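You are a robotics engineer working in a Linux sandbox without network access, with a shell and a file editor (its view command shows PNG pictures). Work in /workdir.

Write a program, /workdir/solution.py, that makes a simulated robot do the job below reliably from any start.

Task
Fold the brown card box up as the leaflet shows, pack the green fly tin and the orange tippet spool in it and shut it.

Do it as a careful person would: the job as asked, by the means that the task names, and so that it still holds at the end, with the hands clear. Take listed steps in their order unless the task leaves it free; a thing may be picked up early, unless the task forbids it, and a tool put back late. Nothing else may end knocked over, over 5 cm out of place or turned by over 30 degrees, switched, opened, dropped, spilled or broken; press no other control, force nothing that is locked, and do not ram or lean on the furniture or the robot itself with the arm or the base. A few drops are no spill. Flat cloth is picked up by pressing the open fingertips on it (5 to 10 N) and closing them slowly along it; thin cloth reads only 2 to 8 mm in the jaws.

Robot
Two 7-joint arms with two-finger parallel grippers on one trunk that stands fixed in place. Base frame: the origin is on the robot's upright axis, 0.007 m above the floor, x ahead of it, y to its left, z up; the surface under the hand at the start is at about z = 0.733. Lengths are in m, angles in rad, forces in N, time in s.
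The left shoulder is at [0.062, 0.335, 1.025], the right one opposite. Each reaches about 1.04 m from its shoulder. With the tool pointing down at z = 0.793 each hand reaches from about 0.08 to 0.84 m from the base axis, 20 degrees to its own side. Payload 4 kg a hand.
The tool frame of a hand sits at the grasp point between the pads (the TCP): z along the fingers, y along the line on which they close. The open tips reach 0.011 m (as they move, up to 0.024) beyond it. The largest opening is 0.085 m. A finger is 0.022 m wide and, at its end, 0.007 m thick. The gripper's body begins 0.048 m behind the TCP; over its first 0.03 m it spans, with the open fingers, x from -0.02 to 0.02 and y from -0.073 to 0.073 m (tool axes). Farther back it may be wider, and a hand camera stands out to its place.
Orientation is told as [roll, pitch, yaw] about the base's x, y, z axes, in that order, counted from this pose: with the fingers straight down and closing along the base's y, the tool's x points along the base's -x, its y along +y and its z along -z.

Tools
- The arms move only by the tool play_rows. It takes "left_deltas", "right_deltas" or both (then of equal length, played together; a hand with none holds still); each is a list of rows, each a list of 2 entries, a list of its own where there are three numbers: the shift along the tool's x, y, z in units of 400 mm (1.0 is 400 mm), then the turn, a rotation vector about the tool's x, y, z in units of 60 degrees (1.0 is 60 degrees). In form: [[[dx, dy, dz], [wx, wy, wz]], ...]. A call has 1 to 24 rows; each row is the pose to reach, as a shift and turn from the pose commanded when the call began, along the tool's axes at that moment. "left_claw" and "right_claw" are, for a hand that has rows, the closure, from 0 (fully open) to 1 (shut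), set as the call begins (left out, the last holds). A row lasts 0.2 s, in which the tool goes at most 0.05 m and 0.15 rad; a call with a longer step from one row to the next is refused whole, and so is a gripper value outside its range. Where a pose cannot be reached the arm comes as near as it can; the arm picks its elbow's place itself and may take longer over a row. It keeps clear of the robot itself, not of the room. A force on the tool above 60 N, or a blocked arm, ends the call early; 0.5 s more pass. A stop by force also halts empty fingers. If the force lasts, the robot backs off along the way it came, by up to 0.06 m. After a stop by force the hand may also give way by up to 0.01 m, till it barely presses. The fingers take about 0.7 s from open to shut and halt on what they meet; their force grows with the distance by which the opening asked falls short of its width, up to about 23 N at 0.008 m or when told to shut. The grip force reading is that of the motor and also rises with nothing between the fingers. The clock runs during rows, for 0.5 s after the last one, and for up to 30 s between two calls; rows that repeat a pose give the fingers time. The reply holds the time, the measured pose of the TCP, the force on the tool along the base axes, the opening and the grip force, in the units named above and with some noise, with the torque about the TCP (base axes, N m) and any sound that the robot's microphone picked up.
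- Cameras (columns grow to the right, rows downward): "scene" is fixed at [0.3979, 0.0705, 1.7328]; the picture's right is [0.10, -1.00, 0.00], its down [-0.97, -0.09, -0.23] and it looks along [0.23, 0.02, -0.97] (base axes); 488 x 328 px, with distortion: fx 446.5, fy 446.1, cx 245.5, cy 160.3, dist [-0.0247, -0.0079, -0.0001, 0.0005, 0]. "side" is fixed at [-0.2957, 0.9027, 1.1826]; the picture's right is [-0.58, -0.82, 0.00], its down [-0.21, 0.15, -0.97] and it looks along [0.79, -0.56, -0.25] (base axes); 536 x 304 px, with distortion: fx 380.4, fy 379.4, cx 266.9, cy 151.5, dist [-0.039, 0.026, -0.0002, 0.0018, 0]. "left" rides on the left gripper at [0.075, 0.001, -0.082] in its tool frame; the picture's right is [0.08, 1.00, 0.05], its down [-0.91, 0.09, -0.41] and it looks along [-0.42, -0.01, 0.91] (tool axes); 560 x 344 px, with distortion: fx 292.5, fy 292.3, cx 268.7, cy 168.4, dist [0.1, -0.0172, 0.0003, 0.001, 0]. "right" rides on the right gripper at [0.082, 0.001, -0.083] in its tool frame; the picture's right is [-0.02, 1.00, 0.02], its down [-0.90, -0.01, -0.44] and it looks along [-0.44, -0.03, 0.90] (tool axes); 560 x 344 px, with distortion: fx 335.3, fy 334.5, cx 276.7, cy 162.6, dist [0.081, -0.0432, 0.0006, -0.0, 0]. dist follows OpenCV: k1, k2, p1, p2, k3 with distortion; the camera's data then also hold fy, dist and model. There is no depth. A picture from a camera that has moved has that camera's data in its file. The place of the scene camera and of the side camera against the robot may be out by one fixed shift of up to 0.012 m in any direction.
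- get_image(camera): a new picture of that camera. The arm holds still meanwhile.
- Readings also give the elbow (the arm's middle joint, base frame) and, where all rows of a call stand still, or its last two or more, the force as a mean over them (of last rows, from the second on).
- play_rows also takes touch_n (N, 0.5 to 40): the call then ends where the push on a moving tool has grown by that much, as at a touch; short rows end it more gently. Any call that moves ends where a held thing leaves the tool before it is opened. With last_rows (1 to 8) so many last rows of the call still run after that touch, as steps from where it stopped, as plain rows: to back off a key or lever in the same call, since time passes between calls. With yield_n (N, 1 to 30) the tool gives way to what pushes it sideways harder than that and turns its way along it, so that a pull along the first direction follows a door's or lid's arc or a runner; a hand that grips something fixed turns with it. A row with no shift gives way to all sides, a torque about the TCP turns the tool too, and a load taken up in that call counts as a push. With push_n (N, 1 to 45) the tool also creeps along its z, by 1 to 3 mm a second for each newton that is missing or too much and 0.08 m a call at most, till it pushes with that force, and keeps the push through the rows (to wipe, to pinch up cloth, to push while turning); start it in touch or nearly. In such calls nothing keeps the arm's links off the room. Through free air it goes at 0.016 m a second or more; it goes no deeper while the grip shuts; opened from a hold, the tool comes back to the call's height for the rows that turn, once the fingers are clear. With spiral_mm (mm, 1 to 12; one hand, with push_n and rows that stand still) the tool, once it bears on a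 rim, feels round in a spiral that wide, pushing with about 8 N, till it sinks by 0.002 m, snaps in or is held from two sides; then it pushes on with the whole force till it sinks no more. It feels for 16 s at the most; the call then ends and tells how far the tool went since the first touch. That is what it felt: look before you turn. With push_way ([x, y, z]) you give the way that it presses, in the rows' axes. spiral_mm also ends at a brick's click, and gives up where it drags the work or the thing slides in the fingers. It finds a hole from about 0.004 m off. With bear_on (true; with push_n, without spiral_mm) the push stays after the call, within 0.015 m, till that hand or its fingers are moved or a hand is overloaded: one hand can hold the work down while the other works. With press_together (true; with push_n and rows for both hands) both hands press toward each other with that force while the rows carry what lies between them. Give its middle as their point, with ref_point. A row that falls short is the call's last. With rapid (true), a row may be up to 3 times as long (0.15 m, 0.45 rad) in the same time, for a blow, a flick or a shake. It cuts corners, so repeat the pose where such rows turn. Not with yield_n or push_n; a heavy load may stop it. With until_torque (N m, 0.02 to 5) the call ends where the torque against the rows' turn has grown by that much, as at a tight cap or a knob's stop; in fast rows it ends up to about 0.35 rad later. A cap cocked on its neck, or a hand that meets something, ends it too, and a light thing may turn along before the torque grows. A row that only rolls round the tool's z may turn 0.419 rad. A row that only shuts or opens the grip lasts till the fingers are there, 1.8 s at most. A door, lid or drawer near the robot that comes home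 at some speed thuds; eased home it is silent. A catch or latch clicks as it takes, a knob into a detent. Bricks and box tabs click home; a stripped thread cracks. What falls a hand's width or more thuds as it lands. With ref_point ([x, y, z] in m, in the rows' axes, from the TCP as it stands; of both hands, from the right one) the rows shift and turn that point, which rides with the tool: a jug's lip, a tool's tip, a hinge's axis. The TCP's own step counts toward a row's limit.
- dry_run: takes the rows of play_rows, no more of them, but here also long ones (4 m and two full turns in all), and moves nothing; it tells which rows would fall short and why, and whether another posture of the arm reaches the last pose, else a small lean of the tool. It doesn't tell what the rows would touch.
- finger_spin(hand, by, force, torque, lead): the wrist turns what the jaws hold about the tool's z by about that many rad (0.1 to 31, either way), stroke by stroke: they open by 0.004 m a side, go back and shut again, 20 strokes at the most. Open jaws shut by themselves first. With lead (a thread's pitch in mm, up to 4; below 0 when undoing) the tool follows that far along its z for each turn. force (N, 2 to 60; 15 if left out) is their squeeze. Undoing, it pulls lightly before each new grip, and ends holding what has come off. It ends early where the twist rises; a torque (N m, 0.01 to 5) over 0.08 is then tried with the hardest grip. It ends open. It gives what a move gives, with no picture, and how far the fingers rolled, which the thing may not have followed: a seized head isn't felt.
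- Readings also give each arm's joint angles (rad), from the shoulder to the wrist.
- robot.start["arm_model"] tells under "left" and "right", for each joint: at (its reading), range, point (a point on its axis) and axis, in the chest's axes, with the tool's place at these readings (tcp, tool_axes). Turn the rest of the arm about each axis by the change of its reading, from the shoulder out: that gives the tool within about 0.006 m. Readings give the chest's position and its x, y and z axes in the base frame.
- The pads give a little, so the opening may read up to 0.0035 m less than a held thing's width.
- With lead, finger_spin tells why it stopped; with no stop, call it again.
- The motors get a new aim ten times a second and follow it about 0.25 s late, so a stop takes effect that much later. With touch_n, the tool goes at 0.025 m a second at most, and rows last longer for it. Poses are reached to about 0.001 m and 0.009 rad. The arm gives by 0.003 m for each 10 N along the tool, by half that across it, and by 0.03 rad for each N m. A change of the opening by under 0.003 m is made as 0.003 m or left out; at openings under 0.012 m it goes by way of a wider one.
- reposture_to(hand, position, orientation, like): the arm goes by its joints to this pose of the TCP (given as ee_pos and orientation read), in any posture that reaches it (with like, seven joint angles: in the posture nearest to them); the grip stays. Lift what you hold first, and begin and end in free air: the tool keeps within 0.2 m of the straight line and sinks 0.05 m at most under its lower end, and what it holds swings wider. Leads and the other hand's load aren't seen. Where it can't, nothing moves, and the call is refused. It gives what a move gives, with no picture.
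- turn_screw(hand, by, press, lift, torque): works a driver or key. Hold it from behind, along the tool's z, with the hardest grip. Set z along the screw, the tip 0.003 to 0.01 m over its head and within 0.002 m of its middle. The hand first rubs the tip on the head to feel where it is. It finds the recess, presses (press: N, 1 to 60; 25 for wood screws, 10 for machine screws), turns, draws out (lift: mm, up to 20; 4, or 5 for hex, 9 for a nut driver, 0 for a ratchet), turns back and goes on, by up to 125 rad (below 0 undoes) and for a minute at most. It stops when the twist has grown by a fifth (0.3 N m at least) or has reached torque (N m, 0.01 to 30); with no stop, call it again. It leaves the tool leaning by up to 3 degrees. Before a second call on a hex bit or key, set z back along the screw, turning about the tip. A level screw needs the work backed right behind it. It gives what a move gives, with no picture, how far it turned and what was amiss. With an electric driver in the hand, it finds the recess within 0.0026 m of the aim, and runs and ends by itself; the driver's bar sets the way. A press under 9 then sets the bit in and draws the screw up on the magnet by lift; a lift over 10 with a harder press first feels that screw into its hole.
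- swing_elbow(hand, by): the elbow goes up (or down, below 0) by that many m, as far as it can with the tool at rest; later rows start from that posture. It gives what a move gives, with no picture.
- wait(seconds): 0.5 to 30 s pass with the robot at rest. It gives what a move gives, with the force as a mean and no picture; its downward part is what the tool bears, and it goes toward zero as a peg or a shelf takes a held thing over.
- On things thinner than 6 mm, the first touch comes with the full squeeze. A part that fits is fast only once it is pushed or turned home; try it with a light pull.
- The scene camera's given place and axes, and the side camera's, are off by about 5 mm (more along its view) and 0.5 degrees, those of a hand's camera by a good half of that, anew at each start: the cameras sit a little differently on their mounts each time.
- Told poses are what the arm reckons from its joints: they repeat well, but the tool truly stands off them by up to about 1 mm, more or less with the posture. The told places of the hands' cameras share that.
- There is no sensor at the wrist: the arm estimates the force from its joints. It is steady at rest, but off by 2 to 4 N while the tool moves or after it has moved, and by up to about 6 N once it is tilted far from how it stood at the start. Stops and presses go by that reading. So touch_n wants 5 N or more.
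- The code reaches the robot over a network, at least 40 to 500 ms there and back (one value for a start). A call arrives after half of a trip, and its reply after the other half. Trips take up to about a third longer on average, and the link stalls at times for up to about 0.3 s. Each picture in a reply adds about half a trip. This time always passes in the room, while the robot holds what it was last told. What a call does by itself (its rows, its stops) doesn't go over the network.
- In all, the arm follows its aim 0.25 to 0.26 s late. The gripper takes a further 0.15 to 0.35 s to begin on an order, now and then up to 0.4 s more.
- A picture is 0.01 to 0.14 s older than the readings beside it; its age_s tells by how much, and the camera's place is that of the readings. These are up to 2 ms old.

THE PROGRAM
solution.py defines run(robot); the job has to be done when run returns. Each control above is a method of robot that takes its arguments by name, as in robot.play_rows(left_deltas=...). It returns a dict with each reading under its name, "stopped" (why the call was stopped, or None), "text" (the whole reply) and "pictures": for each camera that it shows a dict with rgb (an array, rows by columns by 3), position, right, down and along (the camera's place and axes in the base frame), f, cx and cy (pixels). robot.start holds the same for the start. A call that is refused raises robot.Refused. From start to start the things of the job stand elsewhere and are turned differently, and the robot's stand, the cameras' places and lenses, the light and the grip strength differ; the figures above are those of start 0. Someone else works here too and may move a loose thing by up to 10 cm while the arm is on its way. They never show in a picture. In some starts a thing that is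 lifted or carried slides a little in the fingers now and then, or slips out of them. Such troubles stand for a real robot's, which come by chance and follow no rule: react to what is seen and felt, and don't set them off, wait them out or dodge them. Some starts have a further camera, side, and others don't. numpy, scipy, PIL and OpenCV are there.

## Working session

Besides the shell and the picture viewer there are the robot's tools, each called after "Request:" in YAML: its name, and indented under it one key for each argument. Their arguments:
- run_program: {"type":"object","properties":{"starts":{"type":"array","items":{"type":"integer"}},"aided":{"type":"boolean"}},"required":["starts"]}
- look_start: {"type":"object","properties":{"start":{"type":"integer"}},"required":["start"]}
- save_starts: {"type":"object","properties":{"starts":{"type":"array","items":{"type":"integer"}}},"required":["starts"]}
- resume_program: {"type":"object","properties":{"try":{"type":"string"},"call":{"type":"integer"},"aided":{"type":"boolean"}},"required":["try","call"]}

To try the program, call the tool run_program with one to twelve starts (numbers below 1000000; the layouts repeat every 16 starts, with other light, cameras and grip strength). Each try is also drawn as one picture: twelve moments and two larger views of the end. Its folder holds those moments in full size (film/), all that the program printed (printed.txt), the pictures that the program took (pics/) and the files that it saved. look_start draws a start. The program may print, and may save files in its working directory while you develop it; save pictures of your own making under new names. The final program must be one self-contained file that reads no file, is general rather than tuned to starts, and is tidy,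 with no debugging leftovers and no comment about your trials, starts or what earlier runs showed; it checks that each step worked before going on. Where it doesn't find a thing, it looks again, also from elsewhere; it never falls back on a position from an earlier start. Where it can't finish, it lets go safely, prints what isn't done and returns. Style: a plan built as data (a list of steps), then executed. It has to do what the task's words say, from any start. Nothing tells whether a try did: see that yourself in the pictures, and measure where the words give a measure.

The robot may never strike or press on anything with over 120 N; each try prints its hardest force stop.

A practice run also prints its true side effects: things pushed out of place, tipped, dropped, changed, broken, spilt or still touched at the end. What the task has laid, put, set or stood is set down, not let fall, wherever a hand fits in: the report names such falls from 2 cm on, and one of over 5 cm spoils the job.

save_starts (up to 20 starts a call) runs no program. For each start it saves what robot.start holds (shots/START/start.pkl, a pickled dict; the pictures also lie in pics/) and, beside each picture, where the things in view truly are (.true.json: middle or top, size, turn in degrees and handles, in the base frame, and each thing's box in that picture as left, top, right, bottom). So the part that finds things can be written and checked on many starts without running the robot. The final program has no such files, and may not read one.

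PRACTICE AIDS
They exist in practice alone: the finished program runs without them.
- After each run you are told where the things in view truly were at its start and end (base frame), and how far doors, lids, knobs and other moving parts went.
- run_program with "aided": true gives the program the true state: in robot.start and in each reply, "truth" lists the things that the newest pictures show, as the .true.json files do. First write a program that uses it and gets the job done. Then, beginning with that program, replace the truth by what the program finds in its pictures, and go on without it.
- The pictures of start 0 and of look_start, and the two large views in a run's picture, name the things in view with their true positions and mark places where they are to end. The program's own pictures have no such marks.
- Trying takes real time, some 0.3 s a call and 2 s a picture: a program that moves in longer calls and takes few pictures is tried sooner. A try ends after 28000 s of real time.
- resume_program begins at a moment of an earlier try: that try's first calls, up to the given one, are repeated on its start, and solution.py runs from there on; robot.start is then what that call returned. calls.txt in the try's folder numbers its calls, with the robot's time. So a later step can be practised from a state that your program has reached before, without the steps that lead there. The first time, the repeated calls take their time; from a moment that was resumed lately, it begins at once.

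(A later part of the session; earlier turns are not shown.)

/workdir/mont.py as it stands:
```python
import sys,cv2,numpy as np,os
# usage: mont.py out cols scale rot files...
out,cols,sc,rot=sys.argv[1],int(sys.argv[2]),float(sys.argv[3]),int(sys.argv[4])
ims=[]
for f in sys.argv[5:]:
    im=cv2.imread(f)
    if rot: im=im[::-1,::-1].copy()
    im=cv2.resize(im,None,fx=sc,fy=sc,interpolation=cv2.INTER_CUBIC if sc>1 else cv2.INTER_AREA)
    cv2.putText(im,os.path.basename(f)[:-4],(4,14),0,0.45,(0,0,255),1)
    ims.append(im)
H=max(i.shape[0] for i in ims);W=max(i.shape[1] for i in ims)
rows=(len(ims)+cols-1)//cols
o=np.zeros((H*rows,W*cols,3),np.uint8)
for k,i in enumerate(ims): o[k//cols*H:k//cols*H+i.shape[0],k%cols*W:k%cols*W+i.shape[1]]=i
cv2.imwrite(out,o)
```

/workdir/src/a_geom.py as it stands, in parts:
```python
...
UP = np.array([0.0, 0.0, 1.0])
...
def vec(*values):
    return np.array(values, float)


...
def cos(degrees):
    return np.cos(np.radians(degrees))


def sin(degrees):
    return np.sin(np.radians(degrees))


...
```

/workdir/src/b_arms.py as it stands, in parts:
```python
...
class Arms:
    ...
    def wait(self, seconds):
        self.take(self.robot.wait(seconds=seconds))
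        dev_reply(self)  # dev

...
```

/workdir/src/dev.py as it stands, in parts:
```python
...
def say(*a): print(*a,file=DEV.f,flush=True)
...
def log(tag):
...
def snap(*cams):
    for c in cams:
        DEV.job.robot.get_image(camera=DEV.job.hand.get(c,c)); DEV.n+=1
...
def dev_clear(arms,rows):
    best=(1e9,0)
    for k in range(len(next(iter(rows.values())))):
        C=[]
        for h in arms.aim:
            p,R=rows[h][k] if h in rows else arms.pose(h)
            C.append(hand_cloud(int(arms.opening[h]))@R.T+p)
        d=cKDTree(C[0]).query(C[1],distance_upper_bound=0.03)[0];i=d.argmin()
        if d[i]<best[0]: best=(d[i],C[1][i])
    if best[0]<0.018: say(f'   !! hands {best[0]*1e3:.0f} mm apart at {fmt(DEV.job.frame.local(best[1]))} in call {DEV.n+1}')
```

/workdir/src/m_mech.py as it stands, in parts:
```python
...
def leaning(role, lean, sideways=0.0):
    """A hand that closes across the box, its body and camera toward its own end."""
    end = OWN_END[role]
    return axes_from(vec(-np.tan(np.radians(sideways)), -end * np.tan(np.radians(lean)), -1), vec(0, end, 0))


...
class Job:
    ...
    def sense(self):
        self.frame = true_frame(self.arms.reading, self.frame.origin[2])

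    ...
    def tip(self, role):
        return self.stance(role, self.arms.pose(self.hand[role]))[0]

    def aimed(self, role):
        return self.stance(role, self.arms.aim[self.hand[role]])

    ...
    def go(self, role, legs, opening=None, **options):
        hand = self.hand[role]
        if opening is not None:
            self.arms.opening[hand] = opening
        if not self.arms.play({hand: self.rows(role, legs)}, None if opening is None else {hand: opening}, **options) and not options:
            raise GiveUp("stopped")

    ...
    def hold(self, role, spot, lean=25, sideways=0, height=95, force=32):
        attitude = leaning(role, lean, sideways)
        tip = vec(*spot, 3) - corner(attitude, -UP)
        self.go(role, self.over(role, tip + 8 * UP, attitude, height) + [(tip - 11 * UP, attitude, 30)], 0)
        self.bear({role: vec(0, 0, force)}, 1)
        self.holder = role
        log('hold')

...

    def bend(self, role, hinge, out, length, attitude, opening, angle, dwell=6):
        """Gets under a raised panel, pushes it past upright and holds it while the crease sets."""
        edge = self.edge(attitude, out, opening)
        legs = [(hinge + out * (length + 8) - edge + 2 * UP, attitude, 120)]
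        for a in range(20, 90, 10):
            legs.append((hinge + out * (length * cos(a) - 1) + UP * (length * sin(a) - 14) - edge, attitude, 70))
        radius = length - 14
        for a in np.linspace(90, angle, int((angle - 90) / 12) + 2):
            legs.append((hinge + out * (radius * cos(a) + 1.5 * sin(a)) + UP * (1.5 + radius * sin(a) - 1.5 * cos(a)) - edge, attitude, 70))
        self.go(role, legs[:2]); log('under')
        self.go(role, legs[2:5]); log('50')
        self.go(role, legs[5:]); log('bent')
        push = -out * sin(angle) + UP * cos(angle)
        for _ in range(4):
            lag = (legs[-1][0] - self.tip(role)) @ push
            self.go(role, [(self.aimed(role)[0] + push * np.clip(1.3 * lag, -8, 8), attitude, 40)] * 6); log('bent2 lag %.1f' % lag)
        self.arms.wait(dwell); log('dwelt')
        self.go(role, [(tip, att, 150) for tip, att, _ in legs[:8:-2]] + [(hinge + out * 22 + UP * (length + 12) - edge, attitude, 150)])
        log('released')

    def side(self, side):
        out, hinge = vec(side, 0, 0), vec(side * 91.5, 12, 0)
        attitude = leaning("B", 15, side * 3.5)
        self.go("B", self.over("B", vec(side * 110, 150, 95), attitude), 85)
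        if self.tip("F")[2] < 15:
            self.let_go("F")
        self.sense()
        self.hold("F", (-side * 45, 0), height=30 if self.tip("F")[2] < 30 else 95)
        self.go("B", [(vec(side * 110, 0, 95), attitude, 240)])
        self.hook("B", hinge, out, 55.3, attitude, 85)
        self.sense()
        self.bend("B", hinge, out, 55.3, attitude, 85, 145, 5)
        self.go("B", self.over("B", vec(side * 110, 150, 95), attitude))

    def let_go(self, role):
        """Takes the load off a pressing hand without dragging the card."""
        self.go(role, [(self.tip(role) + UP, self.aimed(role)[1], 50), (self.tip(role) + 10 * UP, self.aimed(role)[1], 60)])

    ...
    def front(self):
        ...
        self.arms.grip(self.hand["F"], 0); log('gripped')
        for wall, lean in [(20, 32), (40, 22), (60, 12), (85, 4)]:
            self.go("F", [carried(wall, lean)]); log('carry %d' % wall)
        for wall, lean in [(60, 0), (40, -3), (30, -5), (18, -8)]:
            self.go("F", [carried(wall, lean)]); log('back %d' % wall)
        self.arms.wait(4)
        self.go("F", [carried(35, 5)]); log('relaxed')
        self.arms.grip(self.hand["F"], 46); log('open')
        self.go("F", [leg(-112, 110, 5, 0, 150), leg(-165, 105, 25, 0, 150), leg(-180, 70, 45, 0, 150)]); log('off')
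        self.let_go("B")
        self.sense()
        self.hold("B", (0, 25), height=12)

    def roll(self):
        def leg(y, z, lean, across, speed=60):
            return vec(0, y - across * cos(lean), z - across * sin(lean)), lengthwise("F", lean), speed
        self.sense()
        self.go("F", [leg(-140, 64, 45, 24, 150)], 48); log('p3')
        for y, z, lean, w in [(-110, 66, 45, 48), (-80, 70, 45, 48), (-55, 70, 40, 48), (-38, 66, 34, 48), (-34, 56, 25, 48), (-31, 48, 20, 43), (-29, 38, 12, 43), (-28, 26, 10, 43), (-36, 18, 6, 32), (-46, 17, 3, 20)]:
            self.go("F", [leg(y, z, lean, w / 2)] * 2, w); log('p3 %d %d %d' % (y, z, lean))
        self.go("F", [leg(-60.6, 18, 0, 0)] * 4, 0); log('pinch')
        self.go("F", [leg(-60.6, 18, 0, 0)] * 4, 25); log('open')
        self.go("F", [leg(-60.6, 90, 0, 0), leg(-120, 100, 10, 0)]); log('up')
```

```bash
cd /workdir && ./L 260 | grep -v -e bear -e e30 -e e90 -e under -e ' 50:' -e hook20 -e hold: -e floor -e e137 -e hooked | awk 'NR<32{sub(/ F\[[^]]*\]f\[[^]]*\]/,"")} NR>=32{sub(/ B\[[^]]*\]/," B")} {print}'
```

```text
   !! hands 7 mm apart at [27 -3 67] in call 10
   !! hands 3 mm apart at [26 -5 60] in call 11
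   !! hands 2 mm apart at [25 -5 60] in call 12
   !! hands 7 mm apart at [22 -3 86] in call 13
   !! hands 4 mm apart at [18 -5 88] in call 14
   !! hands 6 mm apart at [27 -6 59] in call 15
   !! hands 17 mm apart at [32 1 87] in call 16
   !! hands 4 mm apart at [18 -5 90] in call 17
   !! hands 1 mm apart at [-26 8 134] in call 18
#18 49s bent: B[23.0 4.0 36.2]f[14 9 10]w84 box[-1 -0 1]176 RBE=-2 RFE=-2 RS=136 
   !! hands 1 mm apart at [6 -5 78] in call 19
#19 51s bent2 lag 7.4: B[19.7 3.9 32.2]f[16 12 16]w84 box[-1 -0 1]176 RBE=-18 RFE=-18 RS=143 
   !! hands 0 mm apart at [-30 -5 78] in call 20
#20 53s bent2 lag 2.3: B[18.2 4.1 30.7]f[17 13 17]w84 box[-1 -0 1]176 RBE=-25 RFE=-25 RS=146 
   !! hands 0 mm apart at [-30 -5 78] in call 21
#21 54s bent2 lag 0.2: B[17.7 4.0 30.2]f[17 13 16]w84 box[-1 -0 1]176 RBE=-28 RFE=-28 RS=147 
   !! hands 1 mm apart at [-13 -5 77] in call 22
#22 56s bent2 lag -0.5: B[17.8 3.8 30.1]f[15 11 15]w84 box[-1 -0 1]176  
#23 62s dwelt: B[17.4 3.8 30.1]f[15 11 15]w84 box[-2 -0 1]176  
   !! hands 2 mm apart at [-28 7 52] in call 24
#24 64s released: B[71.5 1.9 73.0]f[-1 0 -0]w85 box[-2 -0 1]176 RBE=-13 RFE=-13 RS=87 
   !! hands 7 mm apart at [22 -9 101] in call 25
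   !! hands 16 mm apart at [-29 -1 74] in call 33
   !! hands 15 mm apart at [-28 -1 74] in call 34
   !! hands 11 mm apart at [-24 -1 93] in call 35
   !! hands 4 mm apart at [-19 -6 89] in call 36
   !! hands 14 mm apart at [-23 -6 89] in call 37
   !! hands 6 mm apart at [-18 -5 90] in call 39
   !! hands 1 mm apart at [39 6 135] in call 40
#40 88s bent: B[-22.8 5.1 37.3]f[-7 6 6]w85 box[-0 0 1]176 LS=133 
   !! hands 1 mm apart at [30 12 25] in call 41
#41 90s bent2 lag 8.2: F[45.2 8.9 7.0]f[3 1 30] Bf[-9 8 11]w85 box[-0 0 1]176 LBE=-4 LFE=-4 LS=137 
   !! hands 2 mm apart at [-3 -3 80] in call 42
#42 92s bent2 lag 4.9: F[45.2 8.7 6.9]f[3 0 30] Bf[-11 8 14]w85 box[1 0 1]176 LBE=-13 LFE=-13 LS=141 
   !! hands 1 mm apart at [2 -26 123] in call 43
#43 94s bent2 lag 1.7: F[45.3 8.6 6.9]f[3 0 30] Bf[-12 8 14]w85 box[1 -1 1]176 LBE=-16 LFE=-16 LS=142 
   !! hands 1 mm apart at [57 1 66] in call 44
#44 96s bent2 lag 0.3: F[45.4 8.5 6.9]f[4 -0 30] Bf[-12 8 15]w85 box[1 -1 1]176 LBE=-18 LFE=-18 
#45 101s dwelt: F[45.7 8.0 6.9]f[4 -1 30] Bf[-10 8 13]w87 box[1 -1 1]176 LBE=-24 LFE=-24 LS=145 
   !! hands 1 mm apart at [39 4 133] in call 46
#46 103s released: F[42.7 5.3 6.8]f[0 -1 30] Bf[-1 1 -1]w85 box[-1 -3 1]175 LBE=-10 LFE=-10 LS=86 
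   !! hands 8 mm apart at [-22 -9 101] in call 47
#55 118s pinched: F[0.1 -15.1 7.0]f[2 -0 29] Bf[-0 1 -0]w23 box[-0 -0 1]175 LBE=150 
#57 127s ear released: F[0.1 -15.1 7.0]f[2 -0 29] Bf[0 1 -1]w38 box[-0 -0 1]175 LBE=88 LS=85 
#62 136s pinched: F[0.1 -15.1 7.0]f[2 0 29] Bf[-1 1 0]w24 box[0 -0 1]175 RBE=149 
#64 146s ear released: F[0.1 -15.1 7.0]f[2 0 29] Bf[-1 1 -0]w38 box[0 -0 1]175 RBE=88 RS=85 
#73 161s pinched: F[-82.2 -37.1 26.0]f[1 -2 1]w24 Bf[2 1 25] box[0 -0 1]176 LFE=149 LS=88 
#75 170s ear released: F[-88.7 -85.8 84.9]f[1 -2 0]w38 Bf[1 1 25] box[-1 -0 1]176 LFE=88 LS=85 
#80 178s pinched: F[81.8 -37.3 25.4]f[1 -1 1]w24 Bf[2 1 27] box[-0 -1 1]176 RFE=149 
#82 187s ear released: F[88.4 -85.6 84.8]f[0 -1 -2]w38 Bf[2 1 26] box[-0 -1 1]176 RFE=88 RS=85 
#95 208s scoop: F[-0.3 -143.7 26.1]f[2 -4 1]w60 Bf[-2 -1 27] box[-0 -1 1]176 FW=2 IW=7 WT=10 
#96 210s scoop: F[-0.4 -149.0 24.3]f[2 -3 1]w27 Bf[-2 -1 27] box[-0 -1 1]176 FW=5 IW=10 WT=14 
#97 211s deep: F[-0.1 -139.2 23.9]f[1 -3 1]w27 Bf[-2 -1 27] box[-0 -1 1]176 FW=7 WT=15 
#98 212s gripped: F[-0.9 -137.2 24.1]f[1 -0 1]w3 Bf[-2 -1 27] box[-0 -1 1]176 IW=18 WT=21 
#99 213s carry 20: F[-0.8 -130.5 41.1]f[-1 2 -3]w3 Bf[-2 -1 27] box[0 -1 1]176 FW=22 IW=16 WT=20 
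#100 214s carry 40: F[-0.8 -117.0 59.2]f[-2 3 -5]w3 Bf[-2 -1 27] box[0 -1 1]176 FW=41 IW=12 WT=15 
#101 216s carry 60: F[-0.8 -98.6 72.7]f[-3 1 -10]w3 Bf[-2 -1 27] box[0 -1 1]176 FW=60 IW=7 WT=11 
#102 217s carry 85: F[-0.7 -73.8 80.4]f[-0 -6 -7]w3 Bf[-2 -1 28] box[0 -1 1]176 FW=82 IW=0 RFE=88 WT=4 
#103 218s back 60: F[-0.8 -92.1 74.9]f[-2 4 -6]w3 Bf[-2 -1 28] box[0 -1 1]176 FW=63 IW=12 RFE=88 WT=14 
#104 219s back 40: F[-0.8 -105.8 64.9]f[-2 3 1]w3 Bf[-2 -1 27] box[0 -1 1]176 FW=46 IW=22 WT=24 
#105 220s back 30: F[-0.7 -112.6 56.2]f[0 1 3]w3 Bf[-2 -1 28] box[0 -1 1]176 FW=35 IW=34 WT=26 
#106 221s back 18: F[-0.6 -118.4 45.6]f[-0 -1 3]w3 Bf[-2 -1 27] box[0 -1 1]176 FW=23 IW=49 
#108 227s relaxed: F[-0.6 -114.1 58.9]f[-0 -0 -1]w3 Bf[-2 -1 28] box[0 -1 1]176 FW=38 IW=32 WT=14 
#109 229s open: F[0.7 -115.2 60.8]f[0 -1 -0]w46 Bf[-2 -1 27] box[0 -1 1]176 IW=26 WT=12 
#110 231s off: F[-0.3 -179.8 70.8]f[2 -1 3]w46 Bf[-2 0 28] box[0 -1 1]176  
#114 237s p3: F[-0.1 -157.5 47.0]f[4 -0 1]w49 Bf[4 5 26] box[-0 -1 1]176  
#115 238s p3 -110 66 45: F[0.8 -127.8 48.8]f[2 -3 0]w49 Bf[4 5 26] box[-0 -1 1]176 FW=49 
#116 240s p3 -80 70 45: F[0.3 -98.8 53.4]f[1 -3 2]w49 Bf[3 4 26] box[-0 -1 1]176 FW=71 IW=28 WT=14 
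#117 241s p3 -55 70 40: F[0.2 -74.8 55.0]f[1 -5 0]w49 Bf[3 4 26] box[-0 -1 1]176 FW=90 IW=31 LFE=91 RFE=91 WT=16 
#118 243s p3 -38 66 34: F[-0.3 -58.5 54.6]f[1 -4 8]w51 Bf[3 4 26] box[-0 -1 1]176 FW=91 IW=42 LFE=101 RFE=102 WT=25 
#119 245s p3 -34 56 25: F[-0.2 -54.2 50.4]f[1 -0 10]w53 Bf[3 4 26] box[-0 -1 1]176 IW=50 LFE=92 RFE=92 WT=35 
#120 246s p3 -31 48 20: F[-0.2 -51.4 44.7]f[1 -0 9]w49 Bf[3 4 26] box[-0 -1 1]176 FW=84 IW=52 LFE=89 RFE=89 WT=49 
   !! hands 16 mm apart at [-14 13 125] in call 121
#121 247s p3 -29 38 12: F[-0.4 -49.9 38.7]f[1 -1 10]w50 Bf[3 4 26] box[-0 -1 1]176 WT=56 
   !! hands 12 mm apart at [-14 13 125] in call 122
#122 249s p3 -28 26 10: F[-1.5 -50.8 28.4]f[2 -3 11]w53 Bf[3 4 26] box[-0 -1 1]176 FW=81 IW=54 WT=54 
   !! hands 11 mm apart at [-14 13 125] in call 123
#123 250s p3 -36 18 6: F[-1.2 -51.9 20.4]f[1 -1 8]w53 Bf[3 4 26] box[-0 -1 1]176  
   !! hands 13 mm apart at [-14 13 125] in call 124
#124 251s p3 -46 17 3: F[-0.8 -55.2 18.1]f[-1 0 5]w53 Bf[3 4 26] box[-0 -1 1]176 FW=80 IW=53 
   !! hands 16 mm apart at [-14 13 125] in call 125
#125 252s pinch: F[-0.5 -60.3 20.4]f[-1 -0 4]w51 Bf[3 4 26] box[-0 -1 1]176 FW=78 LFE=88 RFE=88 
   !! hands 13 mm apart at [-14 13 125] in call 126
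#126 259s open: F[-0.6 -61.4 22.5]f[1 -2 9]w50 Bf[3 4 26] box[-0 -1 1]176 IW=52 
   !! hands 10 mm apart at [-14 13 125] in call 127
#127 260s .: F[0.2 -61.6 51.7]f[3 -1 4]w29 Bf[-1 2 1] box[-0 -1 1]176 FW=85 IW=36 LFE=89 RFE=89 WT=40 stopped in row 3 (left hand): the held thing left the tool; the comman
GIVEUP stopped
```

```bash
cd /workdir && sed -i "s/log('p3 %d %d %d' % (y, z, lean))/log('p3 %d %d %d' % (y, z, lean)); z<68 and z>20 and snap('F','B')/" src/m_mech.py && cat > e1.py <<'E'
def run(robot):
    j=Job(robot)
    try:
        j.roll()
    except GiveUp as e: say('GIVEUP',e)
E
./B 20 114
```

```text
(no output)
```

Request:
resume_program:
  try: "020_start10"
  call: 114
  aided: true

```text
start 10: the program ran to its end; ended at 255 s after 24 calls; force stops 0; side effects: swap box is still touched; swap box front is still touched; swap box inner is still touched; picture: runs/021_start10/film.png
truly, at the start (base frame, m): brown card box middle [0.519, 0.074, 0.735], turned 176.0 degrees; green fly tin middle [0.593, 0.405, 0.741], turned -45.0 degrees; brown card box inside top [0.519, 0.072, 0.736], turned 176.0 degrees; orange tippet spool middle [0.659, -0.314, 0.741], turned -74.0 degrees; brown card box lid flap middle [0.5, -0.185, 0.735], turned to -0.0 degrees (shut 90.0, open 0.0); brown card box lid middle [0.506, -0.104, 0.735], turned to -0.0 degrees (shut 90.0, open 0.0); brown card box left lid wing middle [0.613, -0.114, 0.735], turned to 0.0 degrees (shut 90.0, open 0.0); brown card box back wall middle [0.512, -0.017, 0.735], turned to -0.0 degrees (shut 90.0, open 0.0); brown card box right lid wing middle [0.399, -0.099, 0.735], turned to 0.0 degrees (shut 90.0, open 0.0); brown card box inner wall middle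 [0.53, 0.227, 0.735], turned to -0.0 degrees (shut 90.0, open 0.0); brown card box left back ear middle [0.631, -0.024, 0.735], turned to 0.0 degrees (shut 90.0, open 0.0); brown card box wall top middle [0.528, 0.197, 0.735], turned to -0.0 degrees (shut 90.0, open 0.0); brown card box front wall middle [0.525, 0.166, 0.735], turned to -0.0 degrees (shut 90.0, open 0.0); brown card box right back ear middle [0.394, -0.007, 0.735], turned to 0.0 degrees (shut 90.0, open 0.0); brown card box right front ear middle [0.407, 0.173, 0.735], turned to -0.0 degrees (shut 90.0, open 0.0); brown card box left front ear middle [0.644, 0.156, 0.735], turned to -0.0 degrees (shut 90.0, open 0.0)
truly, at the end (base frame, m): brown card box middle [0.524, 0.078, 0.735], turned 176.0 degrees; green fly tin middle [0.593, 0.405, 0.741], turned -45.0 degrees; brown card box inside top [0.524, 0.077, 0.736], turned 176.0 degrees; orange tippet spool middle [0.659, -0.314, 0.741], turned -74.0 degrees; brown card box wall top middle [0.529, 0.15, 0.791], turned to 56.7 degrees (shut 90.0, open 0.0); brown card box inner wall middle [0.527, 0.121, 0.792], turned to 48.9 degrees (shut 90.0, open 0.0); brown card box front wall middle [0.529, 0.148, 0.762], turned to 78.6 degrees (shut 90.0, open 0.0); brown card box left front ear middle [0.593, 0.135, 0.765], turned to 87.9 degrees (shut 90.0, open 0.0); brown card box right front ear middle [0.464, 0.145, 0.765], turned to 87.9 degrees (shut 90.0, open 0.0); brown card box back wall middle [0.517, -0.013, 0.735], turned to 0.0 degrees (shut 90.0, open 0.0); brown card box left back ear middle [0.584, 0.012, 0.765], turned to 88.1 degrees (shut 90.0, open 0.0); brown card box right back ear middle [0.455, 0.021, 0.765], turned to 87.9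 degrees (shut 90.0, open 0.0); brown card box left side middle [0.618, 0.072, 0.762], turned to 84.9 degrees (shut 90.0, open 0.0); brown card box right side middle [0.43, 0.085, 0.762], turned to 84.9 degrees (shut 90.0, open 0.0); brown card box lid middle [0.511, -0.1, 0.735], turned to -0.0 degrees (shut 90.0, open 0.0); brown card box left lid wing middle [0.618, -0.11, 0.735], turned to 0.0 degrees (shut 90.0, open 0.0)
truly, parts that move: brown card box lid flap turns from 90 (shut) to 0 (open) degrees: -0 at the start, -0 to -0 on the way, 0 at the end; brown card box lid turns from 90 (shut) to 0 (open) degrees: -0 at the start, -0 to -0 on the way, -0 at the end; brown card box left lid wing turns from 90 (shut) to 0 (open) degrees: 0 at the start, 0 to 0 on the way, 0 at the end; brown card box back wall turns from 90 (shut) to 0 (open) degrees: -0 at the start, -0 to -0 on the way, 0 at the end; brown card box right lid wing turns from 90 (shut) to 0 (open) degrees: 0 at the start, 0 to 0 on the way, 0 at the end; brown card box inner wall turns from 90 (shut) to 0 (open) degrees: -0 at the start, -0 to 51.8 on the way, 48.9 at the end; brown card box left back ear turns from 90 (shut) to 0 (open) degrees: 0 at the start, -24.1 to 150.3 on the way, 88.1 at the end; brown card box wall top turns from 90 (shut) to 0 (open) degrees: -0 at the start, -0 to 56.7 on the way, 56.7 at the end
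```

```bash
cd /workdir && d=$(ls -d runs/* | tail -1); python3 mont.py v/a.png 3 0.9 0 $(ls $d/pics/*left.png | tail -5) $(ls $d/pics/*right.png | tail -4)
```

```text
(no output)
```

View /workdir/v/a.png

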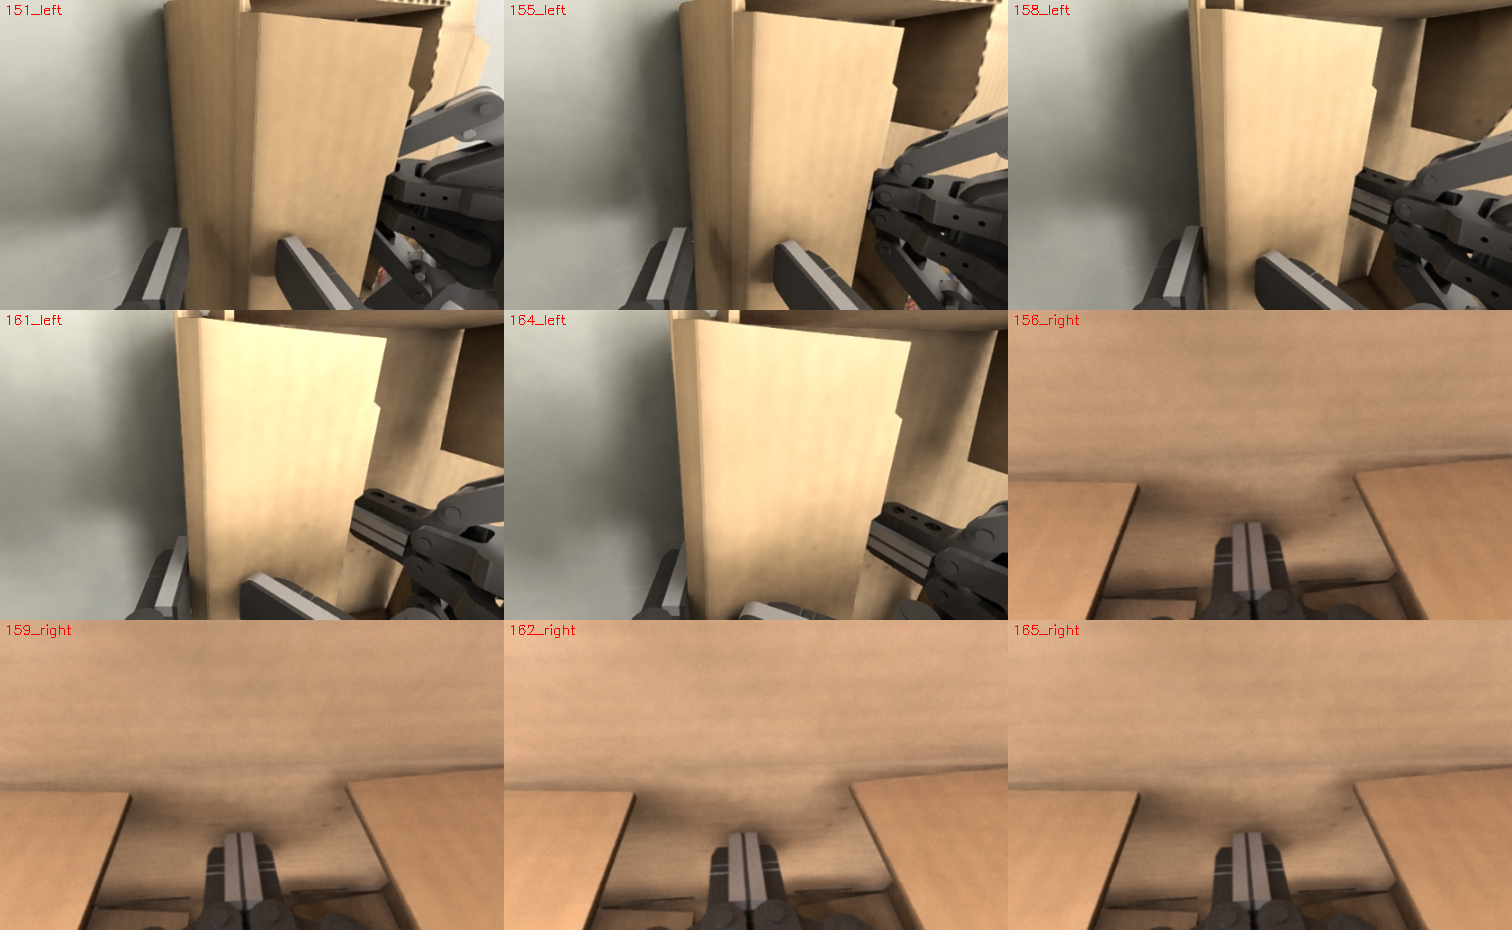

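```bash
cd /workdir
python3 - <<'E'
s=open('src/m_mech.py').read()
a=s.index('    def roll(')
s=s[:a]+'''    def roll(self):
        def leg(y, z, lean, across, speed=50):
            return vec(0, y - across * cos(lean), z - across * sin(lean)), leaning("F", lean), speed
        self.sense()
        self.go("F", [leg(-130, 74, 30, 11, 150)], 0); log('p3')
        for y, z, lean, a in [(-105, 74, 30, 11), (-80, 84, 30, 11), (-56, 82, 28, 11), (-36, 74, 22, 11), (-44, 62, 15, -11), (-35, 50, 8, -11), (-32, 36, 3, -11), (-38, 24, 0, -11), (-48, 20, -3, -11), (-56, 20, -3, -11), (-62, 20, -3, -11), (-68, 20, -3, -11), (-74, 20, -3, -11), (-50, 20, -3, -11), (-40, 25, -3, -11), (-40, 100, 0, -11), (-130, 100, 20, -11)]:
            self.go("F", [leg(y, z, lean, a)]); log('p3 %d %d %d' % (y, z, lean))
'''
s=s.replace("""self.hold("B", (0, 25), height=12)""","""self.hold("B", (0, 52), height=12)""")
s=s.replace("""leg(-165, 105, 25, 0, 150), leg(-180, 70, 45, 0, 150)]""","""(vec(0, -165, 105), leaning("F", 25), 150)]""")
s=s.replace("side * 3.5","side * 4.5").replace("attitude), 85)","attitude), 60)").replace("55.3, attitude, 85","55.3, attitude, 60")
a=s.index('    def bend(');b=s.index('    def side(')
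s=s[:a]+'''    def bend(self, role, hinge, out, length, attitude, opening, angle, dwell=6):
        """Gets under a raised panel, pushes it past upright and holds it while the crease sets."""
        edge = self.edge(attitude, out, opening)
        legs = [(hinge + out * (length + 8) - edge + 2 * UP, attitude, 120)]
        for a in range(20, 80, 10):
            legs.append((hinge + out * (length * cos(a) - 1) + UP * (length * sin(a) - 14) - edge, attitude, 70))
        self.go(role, legs); log('70')
        edge = self.edge(attitude, out, 30)
        radius = length - 14
        legs = [(hinge + out * (radius * cos(a) + 1.5 * sin(a)) + UP * (1.5 + radius * sin(a) - 1.5 * cos(a)) - edge, attitude, 70)
                for a in np.linspace(75, angle, 8)]
        self.go(role, legs[:1] * 3 + legs, 30); log('bent')
        push = -out * sin(angle) + UP * cos(angle)
        for _ in range(3):
            lag = (legs[-1][0] - self.tip(role)) @ push
            self.go(role, [(self.aimed(role)[0] + push * np.clip(1.6 * lag, -10, 10), attitude, 40)] * 4); log('bent2 lag %.1f' % lag)
        self.arms.wait(dwell); log('dwelt')
        self.go(role, [(tip, att, 150) for tip, att, _ in legs[::-2]] + [(hinge + out * 14 + UP * (length + 12) - edge, attitude, 150)])
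        log('released')

'''+s[b:]
open('src/m_mech.py','w').write(s)
s=open('src/dev.py').read()
s=s.replace("if best[0]<0.018","if best[0]<0.009")
open('src/dev.py','w').write(s)
E
cat > e1.py <<'E'
def run(robot):
    j=Job(robot)
    try:
        j.go("F",[(vec(0, -165, 105), leaning("F", 25), 150)],0)
        j.let_go("B");j.sense();j.hold("B", (0, 52), height=12)
        j.roll();snap('F','scene')
    except GiveUp as e: say('GIVEUP',e)
E
./B 20 114
```

```text
(no output)
```

Request:
resume_program:
  try: "020_start10"
  call: 114
  aided: true

```text
start 10: the program ran to its end; ended at 255 s after 13 calls; force stops 1, the hardest at 62 N; side effects: swap box is still touched; swap box inner is still touched; picture: runs/022_start10/film.png
truly, at the start (base frame, m): brown card box middle [0.519, 0.074, 0.735], turned 176.0 degrees; green fly tin middle [0.593, 0.405, 0.741], turned -45.0 degrees; brown card box inside top [0.519, 0.072, 0.736], turned 176.0 degrees; orange tippet spool middle [0.659, -0.314, 0.741], turned -74.0 degrees; brown card box lid flap middle [0.5, -0.185, 0.735], turned to -0.0 degrees (shut 90.0, open 0.0); brown card box lid middle [0.506, -0.104, 0.735], turned to -0.0 degrees (shut 90.0, open 0.0); brown card box left lid wing middle [0.613, -0.114, 0.735], turned to 0.0 degrees (shut 90.0, open 0.0); brown card box back wall middle [0.512, -0.017, 0.735], turned to -0.0 degrees (shut 90.0, open 0.0); brown card box right lid wing middle [0.399, -0.099, 0.735], turned to 0.0 degrees (shut 90.0, open 0.0); brown card box inner wall middle [0.53, 0.227, 0.735], turned to -0.0 degrees (shut 90.0, open 0.0); brown card box left back ear middle [0.631, -0.024, 0.735], turned to 0.0 degrees (shut 90.0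, open 0.0); brown card box wall top middle [0.528, 0.197, 0.735], turned to -0.0 degrees (shut 90.0, open 0.0); brown card box front wall middle [0.525, 0.166, 0.735], turned to -0.0 degrees (shut 90.0, open 0.0); brown card box right back ear middle [0.394, -0.007, 0.735], turned to 0.0 degrees (shut 90.0, open 0.0); brown card box right front ear middle [0.407, 0.173, 0.735], turned to -0.0 degrees (shut 90.0, open 0.0); brown card box left front ear middle [0.644, 0.156, 0.735], turned to -0.0 degrees (shut 90.0, open 0.0)
truly, at the end (base frame, m): brown card box middle [0.524, 0.078, 0.735], turned 176.0 degrees; green fly tin middle [0.593, 0.405, 0.741], turned -45.0 degrees; brown card box inside top [0.524, 0.076, 0.736], turned 176.0 degrees; orange tippet spool middle [0.659, -0.314, 0.741], turned -74.0 degrees; brown card box inner wall middle [0.527, 0.108, 0.79], turned to 44.8 degrees (shut 90.0, open 0.0); brown card box wall top middle [0.529, 0.138, 0.792], turned to 52.9 degrees (shut 90.0, open 0.0); brown card box back wall middle [0.518, -0.014, 0.735], turned to 0.0 degrees (shut 90.0, open 0.0); brown card box left back ear middle [0.584, 0.011, 0.765], turned to 88.1 degrees (shut 90.0, open 0.0); brown card box front wall middle [0.529, 0.141, 0.762], turned to 90.8 degrees (shut 90.0, open 0.0); brown card box right back ear middle [0.456, 0.021, 0.764], turned to 87.9 degrees (shut 90.0, open 0.0); brown card box left front ear middle [0.593, 0.13, 0.765], turned to 97.3 degrees (shut 90.0, open 0.0); brown card box right front ear middle [0.464, 0.139, 0.764], turned to 98.0 degrees (shut 90.0, open 0.0); brown card box left side middle [0.618, 0.071, 0.762], turned to 85.4 degrees (shut 90.0, open 0.0); brown card box right side middle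 [0.431, 0.084, 0.762], turned to 85.7 degrees (shut 90.0, open 0.0); brown card box lid middle [0.512, -0.1, 0.735], turned to -0.0 degrees (shut 90.0, open 0.0); brown card box left lid wing middle [0.618, -0.111, 0.735], turned to 0.0 degrees (shut 90.0, open 0.0)
truly, parts that move: brown card box lid flap turns from 90 (shut) to 0 (open) degrees: -0 at the start, -0 to -0 on the way, -0 at the end; brown card box lid turns from 90 (shut) to 0 (open) degrees: -0 at the start, -0 to -0 on the way, -0 at the end; brown card box left lid wing turns from 90 (shut) to 0 (open) degrees: 0 at the start, 0 to 0 on the way, 0 at the end; brown card box back wall turns from 90 (shut) to 0 (open) degrees: -0 at the start, -0 to -0 on the way, 0 at the end; brown card box right lid wing turns from 90 (shut) to 0 (open) degrees: 0 at the start, 0 to 0 on the way, 0 at the end; brown card box inner wall turns from 90 (shut) to 0 (open) degrees: -0 at the start, -0 to 45.2 on the way, 44.8 at the end; brown card box left back ear turns from 90 (shut) to 0 (open) degrees: 0 at the start, 0 to 88.1 on the way, 88.1 at the end; brown card box wall top turns from 90 (shut) to 0 (open) degrees: -0 at the start, -0 to 52.9 on the way, 52.9 at the end
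```

```bash
cd /workdir && ./L 260 | grep -v -e bear | sed 's/ B\[[^]]*\]/ B/'
```

```text
#118 244s hold: F[0.2 -165.0 105.0]f[0 -1 -1] Bf[2 2 26] box[-1 -0 1]176  
#119 246s p3: F[-0.3 -139.5 68.7]f[0 -0 2] Bf[2 2 26] box[-0 -0 1]176  
#120 247s p3 -105 74 30: F[0.1 -114.8 69.3]f[1 -3 -0] Bf[2 2 25] box[-0 -0 1]176 FW=50 
#121 248s p3 -80 84 30: F[0.0 -89.4 78.8]f[1 -1 -1] Bf[2 2 25] box[-0 -0 1]176 FW=68 WT=13 
#122 250s p3 -56 82 28: F[-0.5 -66.9 77.8]f[3 -3 2] Bf[2 2 25] box[-0 -0 1]176 FW=80 IW=34 WT=17 
#123 251s p3 -36 74 22: F[-0.4 -47.2 71.1]f[1 -4 2] Bf[2 2 25] box[-0 -0 1]176 FW=90 IW=42 LFE=91 RFE=92 WT=23 
#124 252s p3 -44 62 15: F[-0.8 -37.8 68.4]f[1 -8 7] Bf[1 2 25] box[-0 -0 1]176 FW=92 IW=44 LFE=110 RFE=112 WT=32 
#125 253s p3 -35 50 8: F[-2.2 -26.8 60.7]f[3 -7 14] Bf[1 3 25] box[-0 -0 1]176 IW=45 WT=50 
#126 254s p3 -32 36 3: F[-2.2 -26.2 58.9]f[9 -13 38] Bf[0 3 24] box[-0 -0 1]176 LFE=110 WT=51 
#127 255s .: F[-2.7 -26.9 58.7]f[2 -3 3] Bf[-0 3 3] box[-0 -0 1]176 FW=91 LFE=98 LS=85 RFE=98 RS=86 WT=53 stopped in row 2 (left hand): the force on the tool passed its limit a
GIVEUP stopped
```

```bash
cd /workdir && python3 - <<'E'
s=open('src/m_mech.py').read()
s=s.replace("(-44, 62, 15, -11), (-35, 50, 8, -11), (-32, 36, 3, -11), (-38, 24, 0, -11), (-48, 20, -3, -11)","(-36, 68, 15, -11), (-42, 62, 12, -11), (-44, 54, 10, -11), (-44, 44, 6, -11), (-42, 34, 3, -11), (-43, 25, 0, -11), (-49, 20, -3, -11)")
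open('src/m_mech.py','w').write(s)
E
cat > e1.py <<'E'
def run(robot):
    j=Job(robot)
    try:
        j.roll();snap('F','scene')
    except GiveUp as e: say('GIVEUP',e)
E
./B 22 118
```

```text
(no output)
```

Request:
resume_program:
  try: "022_start10"
  call: 118
  aided: true

```text
start 10: the program ran to its end; ended at 267 s after 22 calls; force stops 0; side effects: swap box is still touched; picture: runs/023_start10/film.png
truly, at the start (base frame, m): brown card box middle [0.519, 0.074, 0.735], turned 176.0 degrees; green fly tin middle [0.593, 0.405, 0.741], turned -45.0 degrees; brown card box inside top [0.519, 0.072, 0.736], turned 176.0 degrees; orange tippet spool middle [0.659, -0.314, 0.741], turned -74.0 degrees; brown card box lid flap middle [0.5, -0.185, 0.735], turned to -0.0 degrees (shut 90.0, open 0.0); brown card box lid middle [0.506, -0.104, 0.735], turned to -0.0 degrees (shut 90.0, open 0.0); brown card box left lid wing middle [0.613, -0.114, 0.735], turned to 0.0 degrees (shut 90.0, open 0.0); brown card box back wall middle [0.512, -0.017, 0.735], turned to -0.0 degrees (shut 90.0, open 0.0); brown card box right lid wing middle [0.399, -0.099, 0.735], turned to 0.0 degrees (shut 90.0, open 0.0); brown card box inner wall middle [0.53, 0.227, 0.735], turned to -0.0 degrees (shut 90.0, open 0.0); brown card box left back ear middle [0.631, -0.024, 0.735], turned to 0.0 degrees (shut 90.0, open 0.0); brown card box wall top middle [0.528, 0.197, 0.735], turned to -0.0 degrees (shut 90.0, open 0.0); brown card box front wall middle [0.525, 0.166, 0.735], turned to -0.0 degrees (shut 90.0, open 0.0); brown card box right back ear middle [0.394, -0.007, 0.735], turned to 0.0 degrees (shut 90.0, open 0.0); brown card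 box right front ear middle [0.407, 0.173, 0.735], turned to -0.0 degrees (shut 90.0, open 0.0); brown card box left front ear middle [0.644, 0.156, 0.735], turned to -0.0 degrees (shut 90.0, open 0.0)
truly, at the end (base frame, m): brown card box middle [0.525, 0.084, 0.735], turned 176.0 degrees; green fly tin middle [0.593, 0.405, 0.741], turned -45.0 degrees; brown card box inside top [0.525, 0.082, 0.736], turned 176.0 degrees; orange tippet spool middle [0.659, -0.314, 0.741], turned -74.0 degrees; brown card box back wall middle [0.519, -0.008, 0.735], turned to 0.0 degrees (shut 90.0, open 0.0); brown card box left back ear middle [0.585, 0.018, 0.764], turned to 88.0 degrees (shut 90.0, open 0.0); brown card box right back ear middle [0.458, 0.026, 0.763], turned to 87.8 degrees (shut 90.0, open 0.0); brown card box inner wall middle [0.529, 0.161, 0.799], turned to 68.4 degrees (shut 90.0, open 0.0); brown card box wall top middle [0.531, 0.183, 0.781], turned to 27.2 degrees (shut 90.0, open 0.0); brown card box left side middle [0.618, 0.078, 0.762], turned to 86.6 degrees (shut 90.0, open 0.0); brown card box right side middle [0.432, 0.089, 0.762], turned to 87.7 degrees (shut 90.0, open 0.0); brown card box front wall middle [0.53, 0.165, 0.756], turned to 51.0 degrees (shut 90.0, open 0.0); brown card box lid middle [0.514, -0.094, 0.735], turned to -0.1 degrees (shut 90.0, open 0.0); brown card box left front ear middle [0.592, 0.142, 0.764], turned to 87.5 degrees (shut 90.0, open 0.0); brown card box right front ear middle [0.465, 0.149, 0.763], turned to 87.8 degrees (shut 90.0, open 0.0); brown card box left lid wing middle [0.621, -0.104, 0.735], turned to 0.0 degrees (shut 90.0, open 0.0)
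truly, parts that move: brown card box lid flap turns from 90 (shut) to 0 (open) degrees: -0 at the start, -0 to -0 on the way, -0 at the end; brown card box lid turns from 90 (shut) to 0 (open) degrees: -0 at the start, -0.1 to -0 on the way, -0.1 at the end; brown card box left lid wing turns from 90 (shut) to 0 (open) degrees: 0 at the start, 0 to 0 on the way, 0 at the end; brown card box back wall turns from 90 (shut) to 0 (open) degrees: -0 at the start, -0 to -0 on the way, 0 at the end; brown card box right lid wing turns from 90 (shut) to 0 (open) degrees: 0 at the start, 0 to 0 on the way, 0 at the end; brown card box inner wall turns from 90 (shut) to 0 (open) degrees: -0 at the start, -0 to 123.5 on the way, 68.4 at the end; brown card box left back ear turns from 90 (shut) to 0 (open) degrees: 0 at the start, 0 to 88.1 on the way, 88 at the end; brown card box wall top turns from 90 (shut) to 0 (open) degrees: -0 at the start, -0 to 57.4 on the way, 27.2 at the end
```

```bash
cd /workdir && ./L 260 | grep -v -e bear | sed 's/ B\[[^]]*\]/ B/'
```

```text
#119 245s p3: F[0.3 -139.6 68.5]f[2 -1 -1] Bf[2 3 27] box[-0 -0 1]176 FW=38 IW=26 LBE=88 LFE=88 LS=85 RBE=88 RFE=88 RS=85 WT=12 
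#120 246s p3 -105 74 30: F[0.4 -115.7 68.5]f[0 -1 0] Bf[2 2 25] box[-0 -0 1]176 FW=49 
#121 248s p3 -80 84 30: F[0.9 -90.8 78.4]f[2 -3 0] Bf[2 2 26] box[-0 -0 1]176 FW=66 IW=27 WT=13 
#122 249s p3 -56 82 28: F[0.5 -66.6 77.1]f[2 -3 2] Bf[2 2 25] box[-0 -0 1]176 FW=80 IW=35 WT=18 
#123 250s p3 -36 74 22: F[-0.3 -48.2 71.4]f[1 -4 2] Bf[2 2 26] box[-0 -0 1]176 FW=90 IW=41 LFE=91 RFE=91 WT=22 
#124 252s p3 -36 68 15: F[-0.3 -27.8 71.7]f[0 -6 4] Bf[2 2 25] box[-0 -0 1]176 FW=91 IW=47 LFE=100 RFE=101 WT=28 
#125 252s p3 -42 62 12: F[-0.2 -30.3 67.2]f[-0 -1 7] Bf[2 2 26] box[-0 -0 1]176 FW=88 IW=58 LFE=89 RFE=89 WT=31 
#126 253s p3 -44 54 10: F[-0.1 -32.6 59.3]f[2 -1 7] Bf[2 2 25] box[-0 -0 1]176 FW=85 IW=75 WT=36 
#127 254s p3 -44 44 6: F[-0.1 -31.5 48.7]f[2 0 6] Bf[2 2 25] box[-0 -0 1]176 FW=88 IW=96 
#128 255s p3 -42 34 3: F[-0.4 -28.7 38.5]f[1 1 6] Bf[2 2 25] box[-0 -0 1]176 FW=89 IW=108 WT=34 
#129 256s p3 -43 25 0: F[-0.8 -27.2 30.7]f[1 4 10] Bf[2 2 25] box[-0 -0 1]176 IW=112 LS=85 
#130 257s p3 -49 20 -3: F[-1.1 -30.2 27.2]f[3 6 11] Bf[1 2 26] box[-0 -0 1]176 IW=114 RS=86 WT=39 
#131 258s p3 -56 20 -3: F[-0.9 -33.8 24.3]f[-2 11 4] Bf[1 2 25] box[-0 -0 1]176 IW=115 LS=86 WT=44 
#132 258s p3 -62 20 -3: F[-0.5 -42.0 21.8]f[-1 8 1] Bf[0 0 26] box[-0 -2 1]176 FW=90 IW=120 RS=87 WT=49 
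#133 259s p3 -68 20 -3: F[-0.4 -47.6 20.1]f[-2 12 -0] Bf[0 -0 25] box[-0 -3 1]176 IW=124 LFE=90 LS=88 RFE=90 WT=55 
#134 260s p3 -74 20 -3: F[0.0 -51.5 20.0]f[-1 13 -2] Bf[-0 -3 24] box[-1 -6 1]176 IW=122 WT=57 
#135 261s p3 -50 20 -3: F[0.8 -39.3 19.4]f[0 -1 1] Bf[-0 -3 24] box[-1 -6 1]176 IW=114 RS=88 WT=47 
#136 262s p3 -40 25 -3: F[0.3 -29.8 24.4]f[1 -2 1] Bf[-0 -2 24] box[-1 -6 1]176 FW=88 IW=104 WT=43 
#137 264s p3 -40 100 0: F[0.0 -29.7 100.1]f[0 -2 -2] Bf[-0 -2 24] box[-1 -6 1]176 FW=51 IW=68 LFE=88 LS=87 RFE=88 WT=27 
#138 267s p3 -130 100 20: F[0.4 -119.6 103.2]f[2 -0 0] Bf[-0 -1 25] box[-1 -6 1]176  
```

```bash
cd /workdir && cat > e1.py <<'E'
def run(robot):
    j=Job(robot)
    def leg(y, z, lean, across, speed=50):
        return vec(0, y - across * cos(lean), z - across * sin(lean)), leaning("F", lean), speed
    try:
        for y,z,l in [(-68,20,0),(-68,16,0),(-68,12,0),(-68,8,0),(-68,4,0),(-68,0,0),(-68,-4,0),(-60,18,0),(-40,25,0),(-40,100,0),(-130,100,20)]:
            j.go('F',[leg(y,z,l,-11)]);log(f'{y} {z}')
        snap('F','scene')
    except GiveUp as e: say('GIVEUP',e)
E
./B 23 133
```

```text
(no output)
```

Request:
resume_program:
  try: "023_start10"
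  call: 133
  aided: true

```text
start 10: the program ran to its end; ended at 273 s after 13 calls; force stops 0; side effects: swap box is still touched; picture: runs/024_start10/film.png
truly, at the start (base frame, m): brown card box middle [0.519, 0.074, 0.735], turned 176.0 degrees; green fly tin middle [0.593, 0.405, 0.741], turned -45.0 degrees; brown card box inside top [0.519, 0.072, 0.736], turned 176.0 degrees; orange tippet spool middle [0.659, -0.314, 0.741], turned -74.0 degrees; brown card box lid flap middle [0.5, -0.185, 0.735], turned to -0.0 degrees (shut 90.0, open 0.0); brown card box lid middle [0.506, -0.104, 0.735], turned to -0.0 degrees (shut 90.0, open 0.0); brown card box left lid wing middle [0.613, -0.114, 0.735], turned to 0.0 degrees (shut 90.0, open 0.0); brown card box back wall middle [0.512, -0.017, 0.735], turned to -0.0 degrees (shut 90.0, open 0.0); brown card box right lid wing middle [0.399, -0.099, 0.735], turned to 0.0 degrees (shut 90.0, open 0.0); brown card box inner wall middle [0.53, 0.227, 0.735], turned to -0.0 degrees (shut 90.0, open 0.0); brown card box left back ear middle [0.631, -0.024, 0.735], turned to 0.0 degrees (shut 90.0, open 0.0); brown card box wall top middle [0.528, 0.197, 0.735], turned to -0.0 degrees (shut 90.0, open 0.0); brown card box front wall middle [0.525, 0.166, 0.735], turned to -0.0 degrees (shut 90.0, open 0.0); brown card box right back ear middle [0.394, -0.007, 0.735], turned to 0.0 degrees (shut 90.0, open 0.0); brown card box right front ear middle [0.407, 0.173, 0.735], turned to -0.0 degrees (shut 90.0, open 0.0); brown card box left front ear middle [0.644, 0.156, 0.735], turned to -0.0 degrees (shut 90.0, open 0.0)
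truly, at the end (base frame, m): brown card box middle [0.524, 0.082, 0.735], turned 176.0 degrees; green fly tin middle [0.593, 0.405, 0.741], turned -45.0 degrees; brown card box inside top [0.524, 0.081, 0.736], turned 176.0 degrees; orange tippet spool middle [0.659, -0.314, 0.741], turned -74.0 degrees; brown card box back wall middle [0.519, -0.009, 0.735], turned to 0.0 degrees (shut 90.0, open 0.0); brown card box left back ear middle [0.584, 0.017, 0.764], turned to 88.0 degrees (shut 90.0, open 0.0); brown card box right back ear middle [0.458, 0.025, 0.763], turned to 87.8 degrees (shut 90.0, open 0.0); brown card box inner wall middle [0.529, 0.157, 0.797], turned to 69.7 degrees (shut 90.0, open 0.0); brown card box wall top middle [0.53, 0.181, 0.781], turned to 31.7 degrees (shut 90.0, open 0.0); brown card box left side middle [0.617, 0.077, 0.762], turned to 86.6 degrees (shut 90.0, open 0.0); brown card box right side middle [0.432, 0.088, 0.762], turned to 87.8 degrees (shut 90.0, open 0.0); brown card box front wall middle [0.529, 0.164, 0.756], turned to 51.6 degrees (shut 90.0, open 0.0); brown card box lid middle [0.514, -0.096, 0.735], turned to -0.0 degrees (shut 90.0, open 0.0); brown card box left front ear middle [0.592, 0.14, 0.764], turned to 87.3 degrees (shut 90.0, open 0.0); brown card box right front ear middle [0.465, 0.148, 0.763], turned to 87.8 degrees (shut 90.0, open 0.0); brown card box left lid wing middle [0.62, -0.105, 0.735], turned to 0.0 degrees (shut 90.0, open 0.0)
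truly, parts that move: brown card box lid flap turns from 90 (shut) to 0 (open) degrees: -0 at the start, -0 to -0 on the way, -0 at the end; brown card box lid turns from 90 (shut) to 0 (open) degrees: -0 at the start, -0.1 to -0 on the way, -0 at the end; brown card box left lid wing turns from 90 (shut) to 0 (open) degrees: 0 at the start, 0 to 0 on the way, 0 at the end; brown card box back wall turns from 90 (shut) to 0 (open) degrees: -0 at the start, -0 to -0 on the way, 0 at the end; brown card box right lid wing turns from 90 (shut) to 0 (open) degrees: 0 at the start, 0 to 0 on the way, 0 at the end; brown card box inner wall turns from 90 (shut) to 0 (open) degrees: -0 at the start, -0 to 123.5 on the way, 69.7 at the end; brown card box left back ear turns from 90 (shut) to 0 (open) degrees: 0 at the start, 0 to 88.1 on the way, 88 at the end; brown card box wall top turns from 90 (shut) to 0 (open) degrees: -0 at the start, -0 to 59.1 on the way, 31.7 at the end
```

```bash
cd /workdir && ./L 260 | grep -v -e bear | sed 's/ B\[[^]]*\]/ B/'
```

```text
#134 260s -68 20: F[-0.2 -47.5 20.5]f[-1 12 -1] Bf[-0 -1 25] box[-0 -3 1]176 FW=90 IW=121 LBE=88 LFE=90 LS=88 RBE=88 RFE=90 RS=88 WT=56 
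#135 261s -68 16: F[-0.1 -47.7 20.4]f[1 12 6] Bf[-0 -2 24] box[-0 -3 1]176  
#136 262s -68 12: F[-0.1 -47.7 20.1]f[3 12 13] Bf[-0 -2 24] box[-0 -3 1]176 IW=120 WT=58 
#137 262s -68 8: F[-0.6 -47.0 17.6]f[3 11 16] Bf[-1 -2 24] box[-0 -3 1]176 IW=118 WT=59 
#138 263s -68 4: F[-0.1 -47.3 8.1]f[0 12 9] Bf[0 -3 25] box[-0 -4 1]176  
#139 264s -68 0: F[-0.4 -47.1 5.4]f[0 12 9] Bf[-0 -3 25] box[-0 -5 1]176  
#140 265s -68 -4: F[-0.3 -47.4 2.7]f[1 11 13] Bf[-0 -3 24] box[-0 -5 1]176 IW=119 
#141 266s -60 18: F[1.6 -47.2 16.9]f[2 2 -2] Bf[-0 -3 24] box[-0 -5 1]176 IW=120 WT=54 
#142 267s -40 25: F[-0.3 -29.8 25.5]f[0 -0 3] Bf[-0 -3 25] box[-0 -5 1]176 FW=88 IW=102 WT=46 
#143 270s -40 100: F[-0.4 -29.3 100.1]f[1 -1 -0] Bf[-0 -3 25] box[-0 -5 1]176 FW=52 IW=70 LFE=87 LS=87 RFE=88 WT=32 
#144 273s -130 100: F[-0.2 -118.9 104.3]f[2 -2 1] Bf[-0 -2 26] box[-0 -4 1]176  
```

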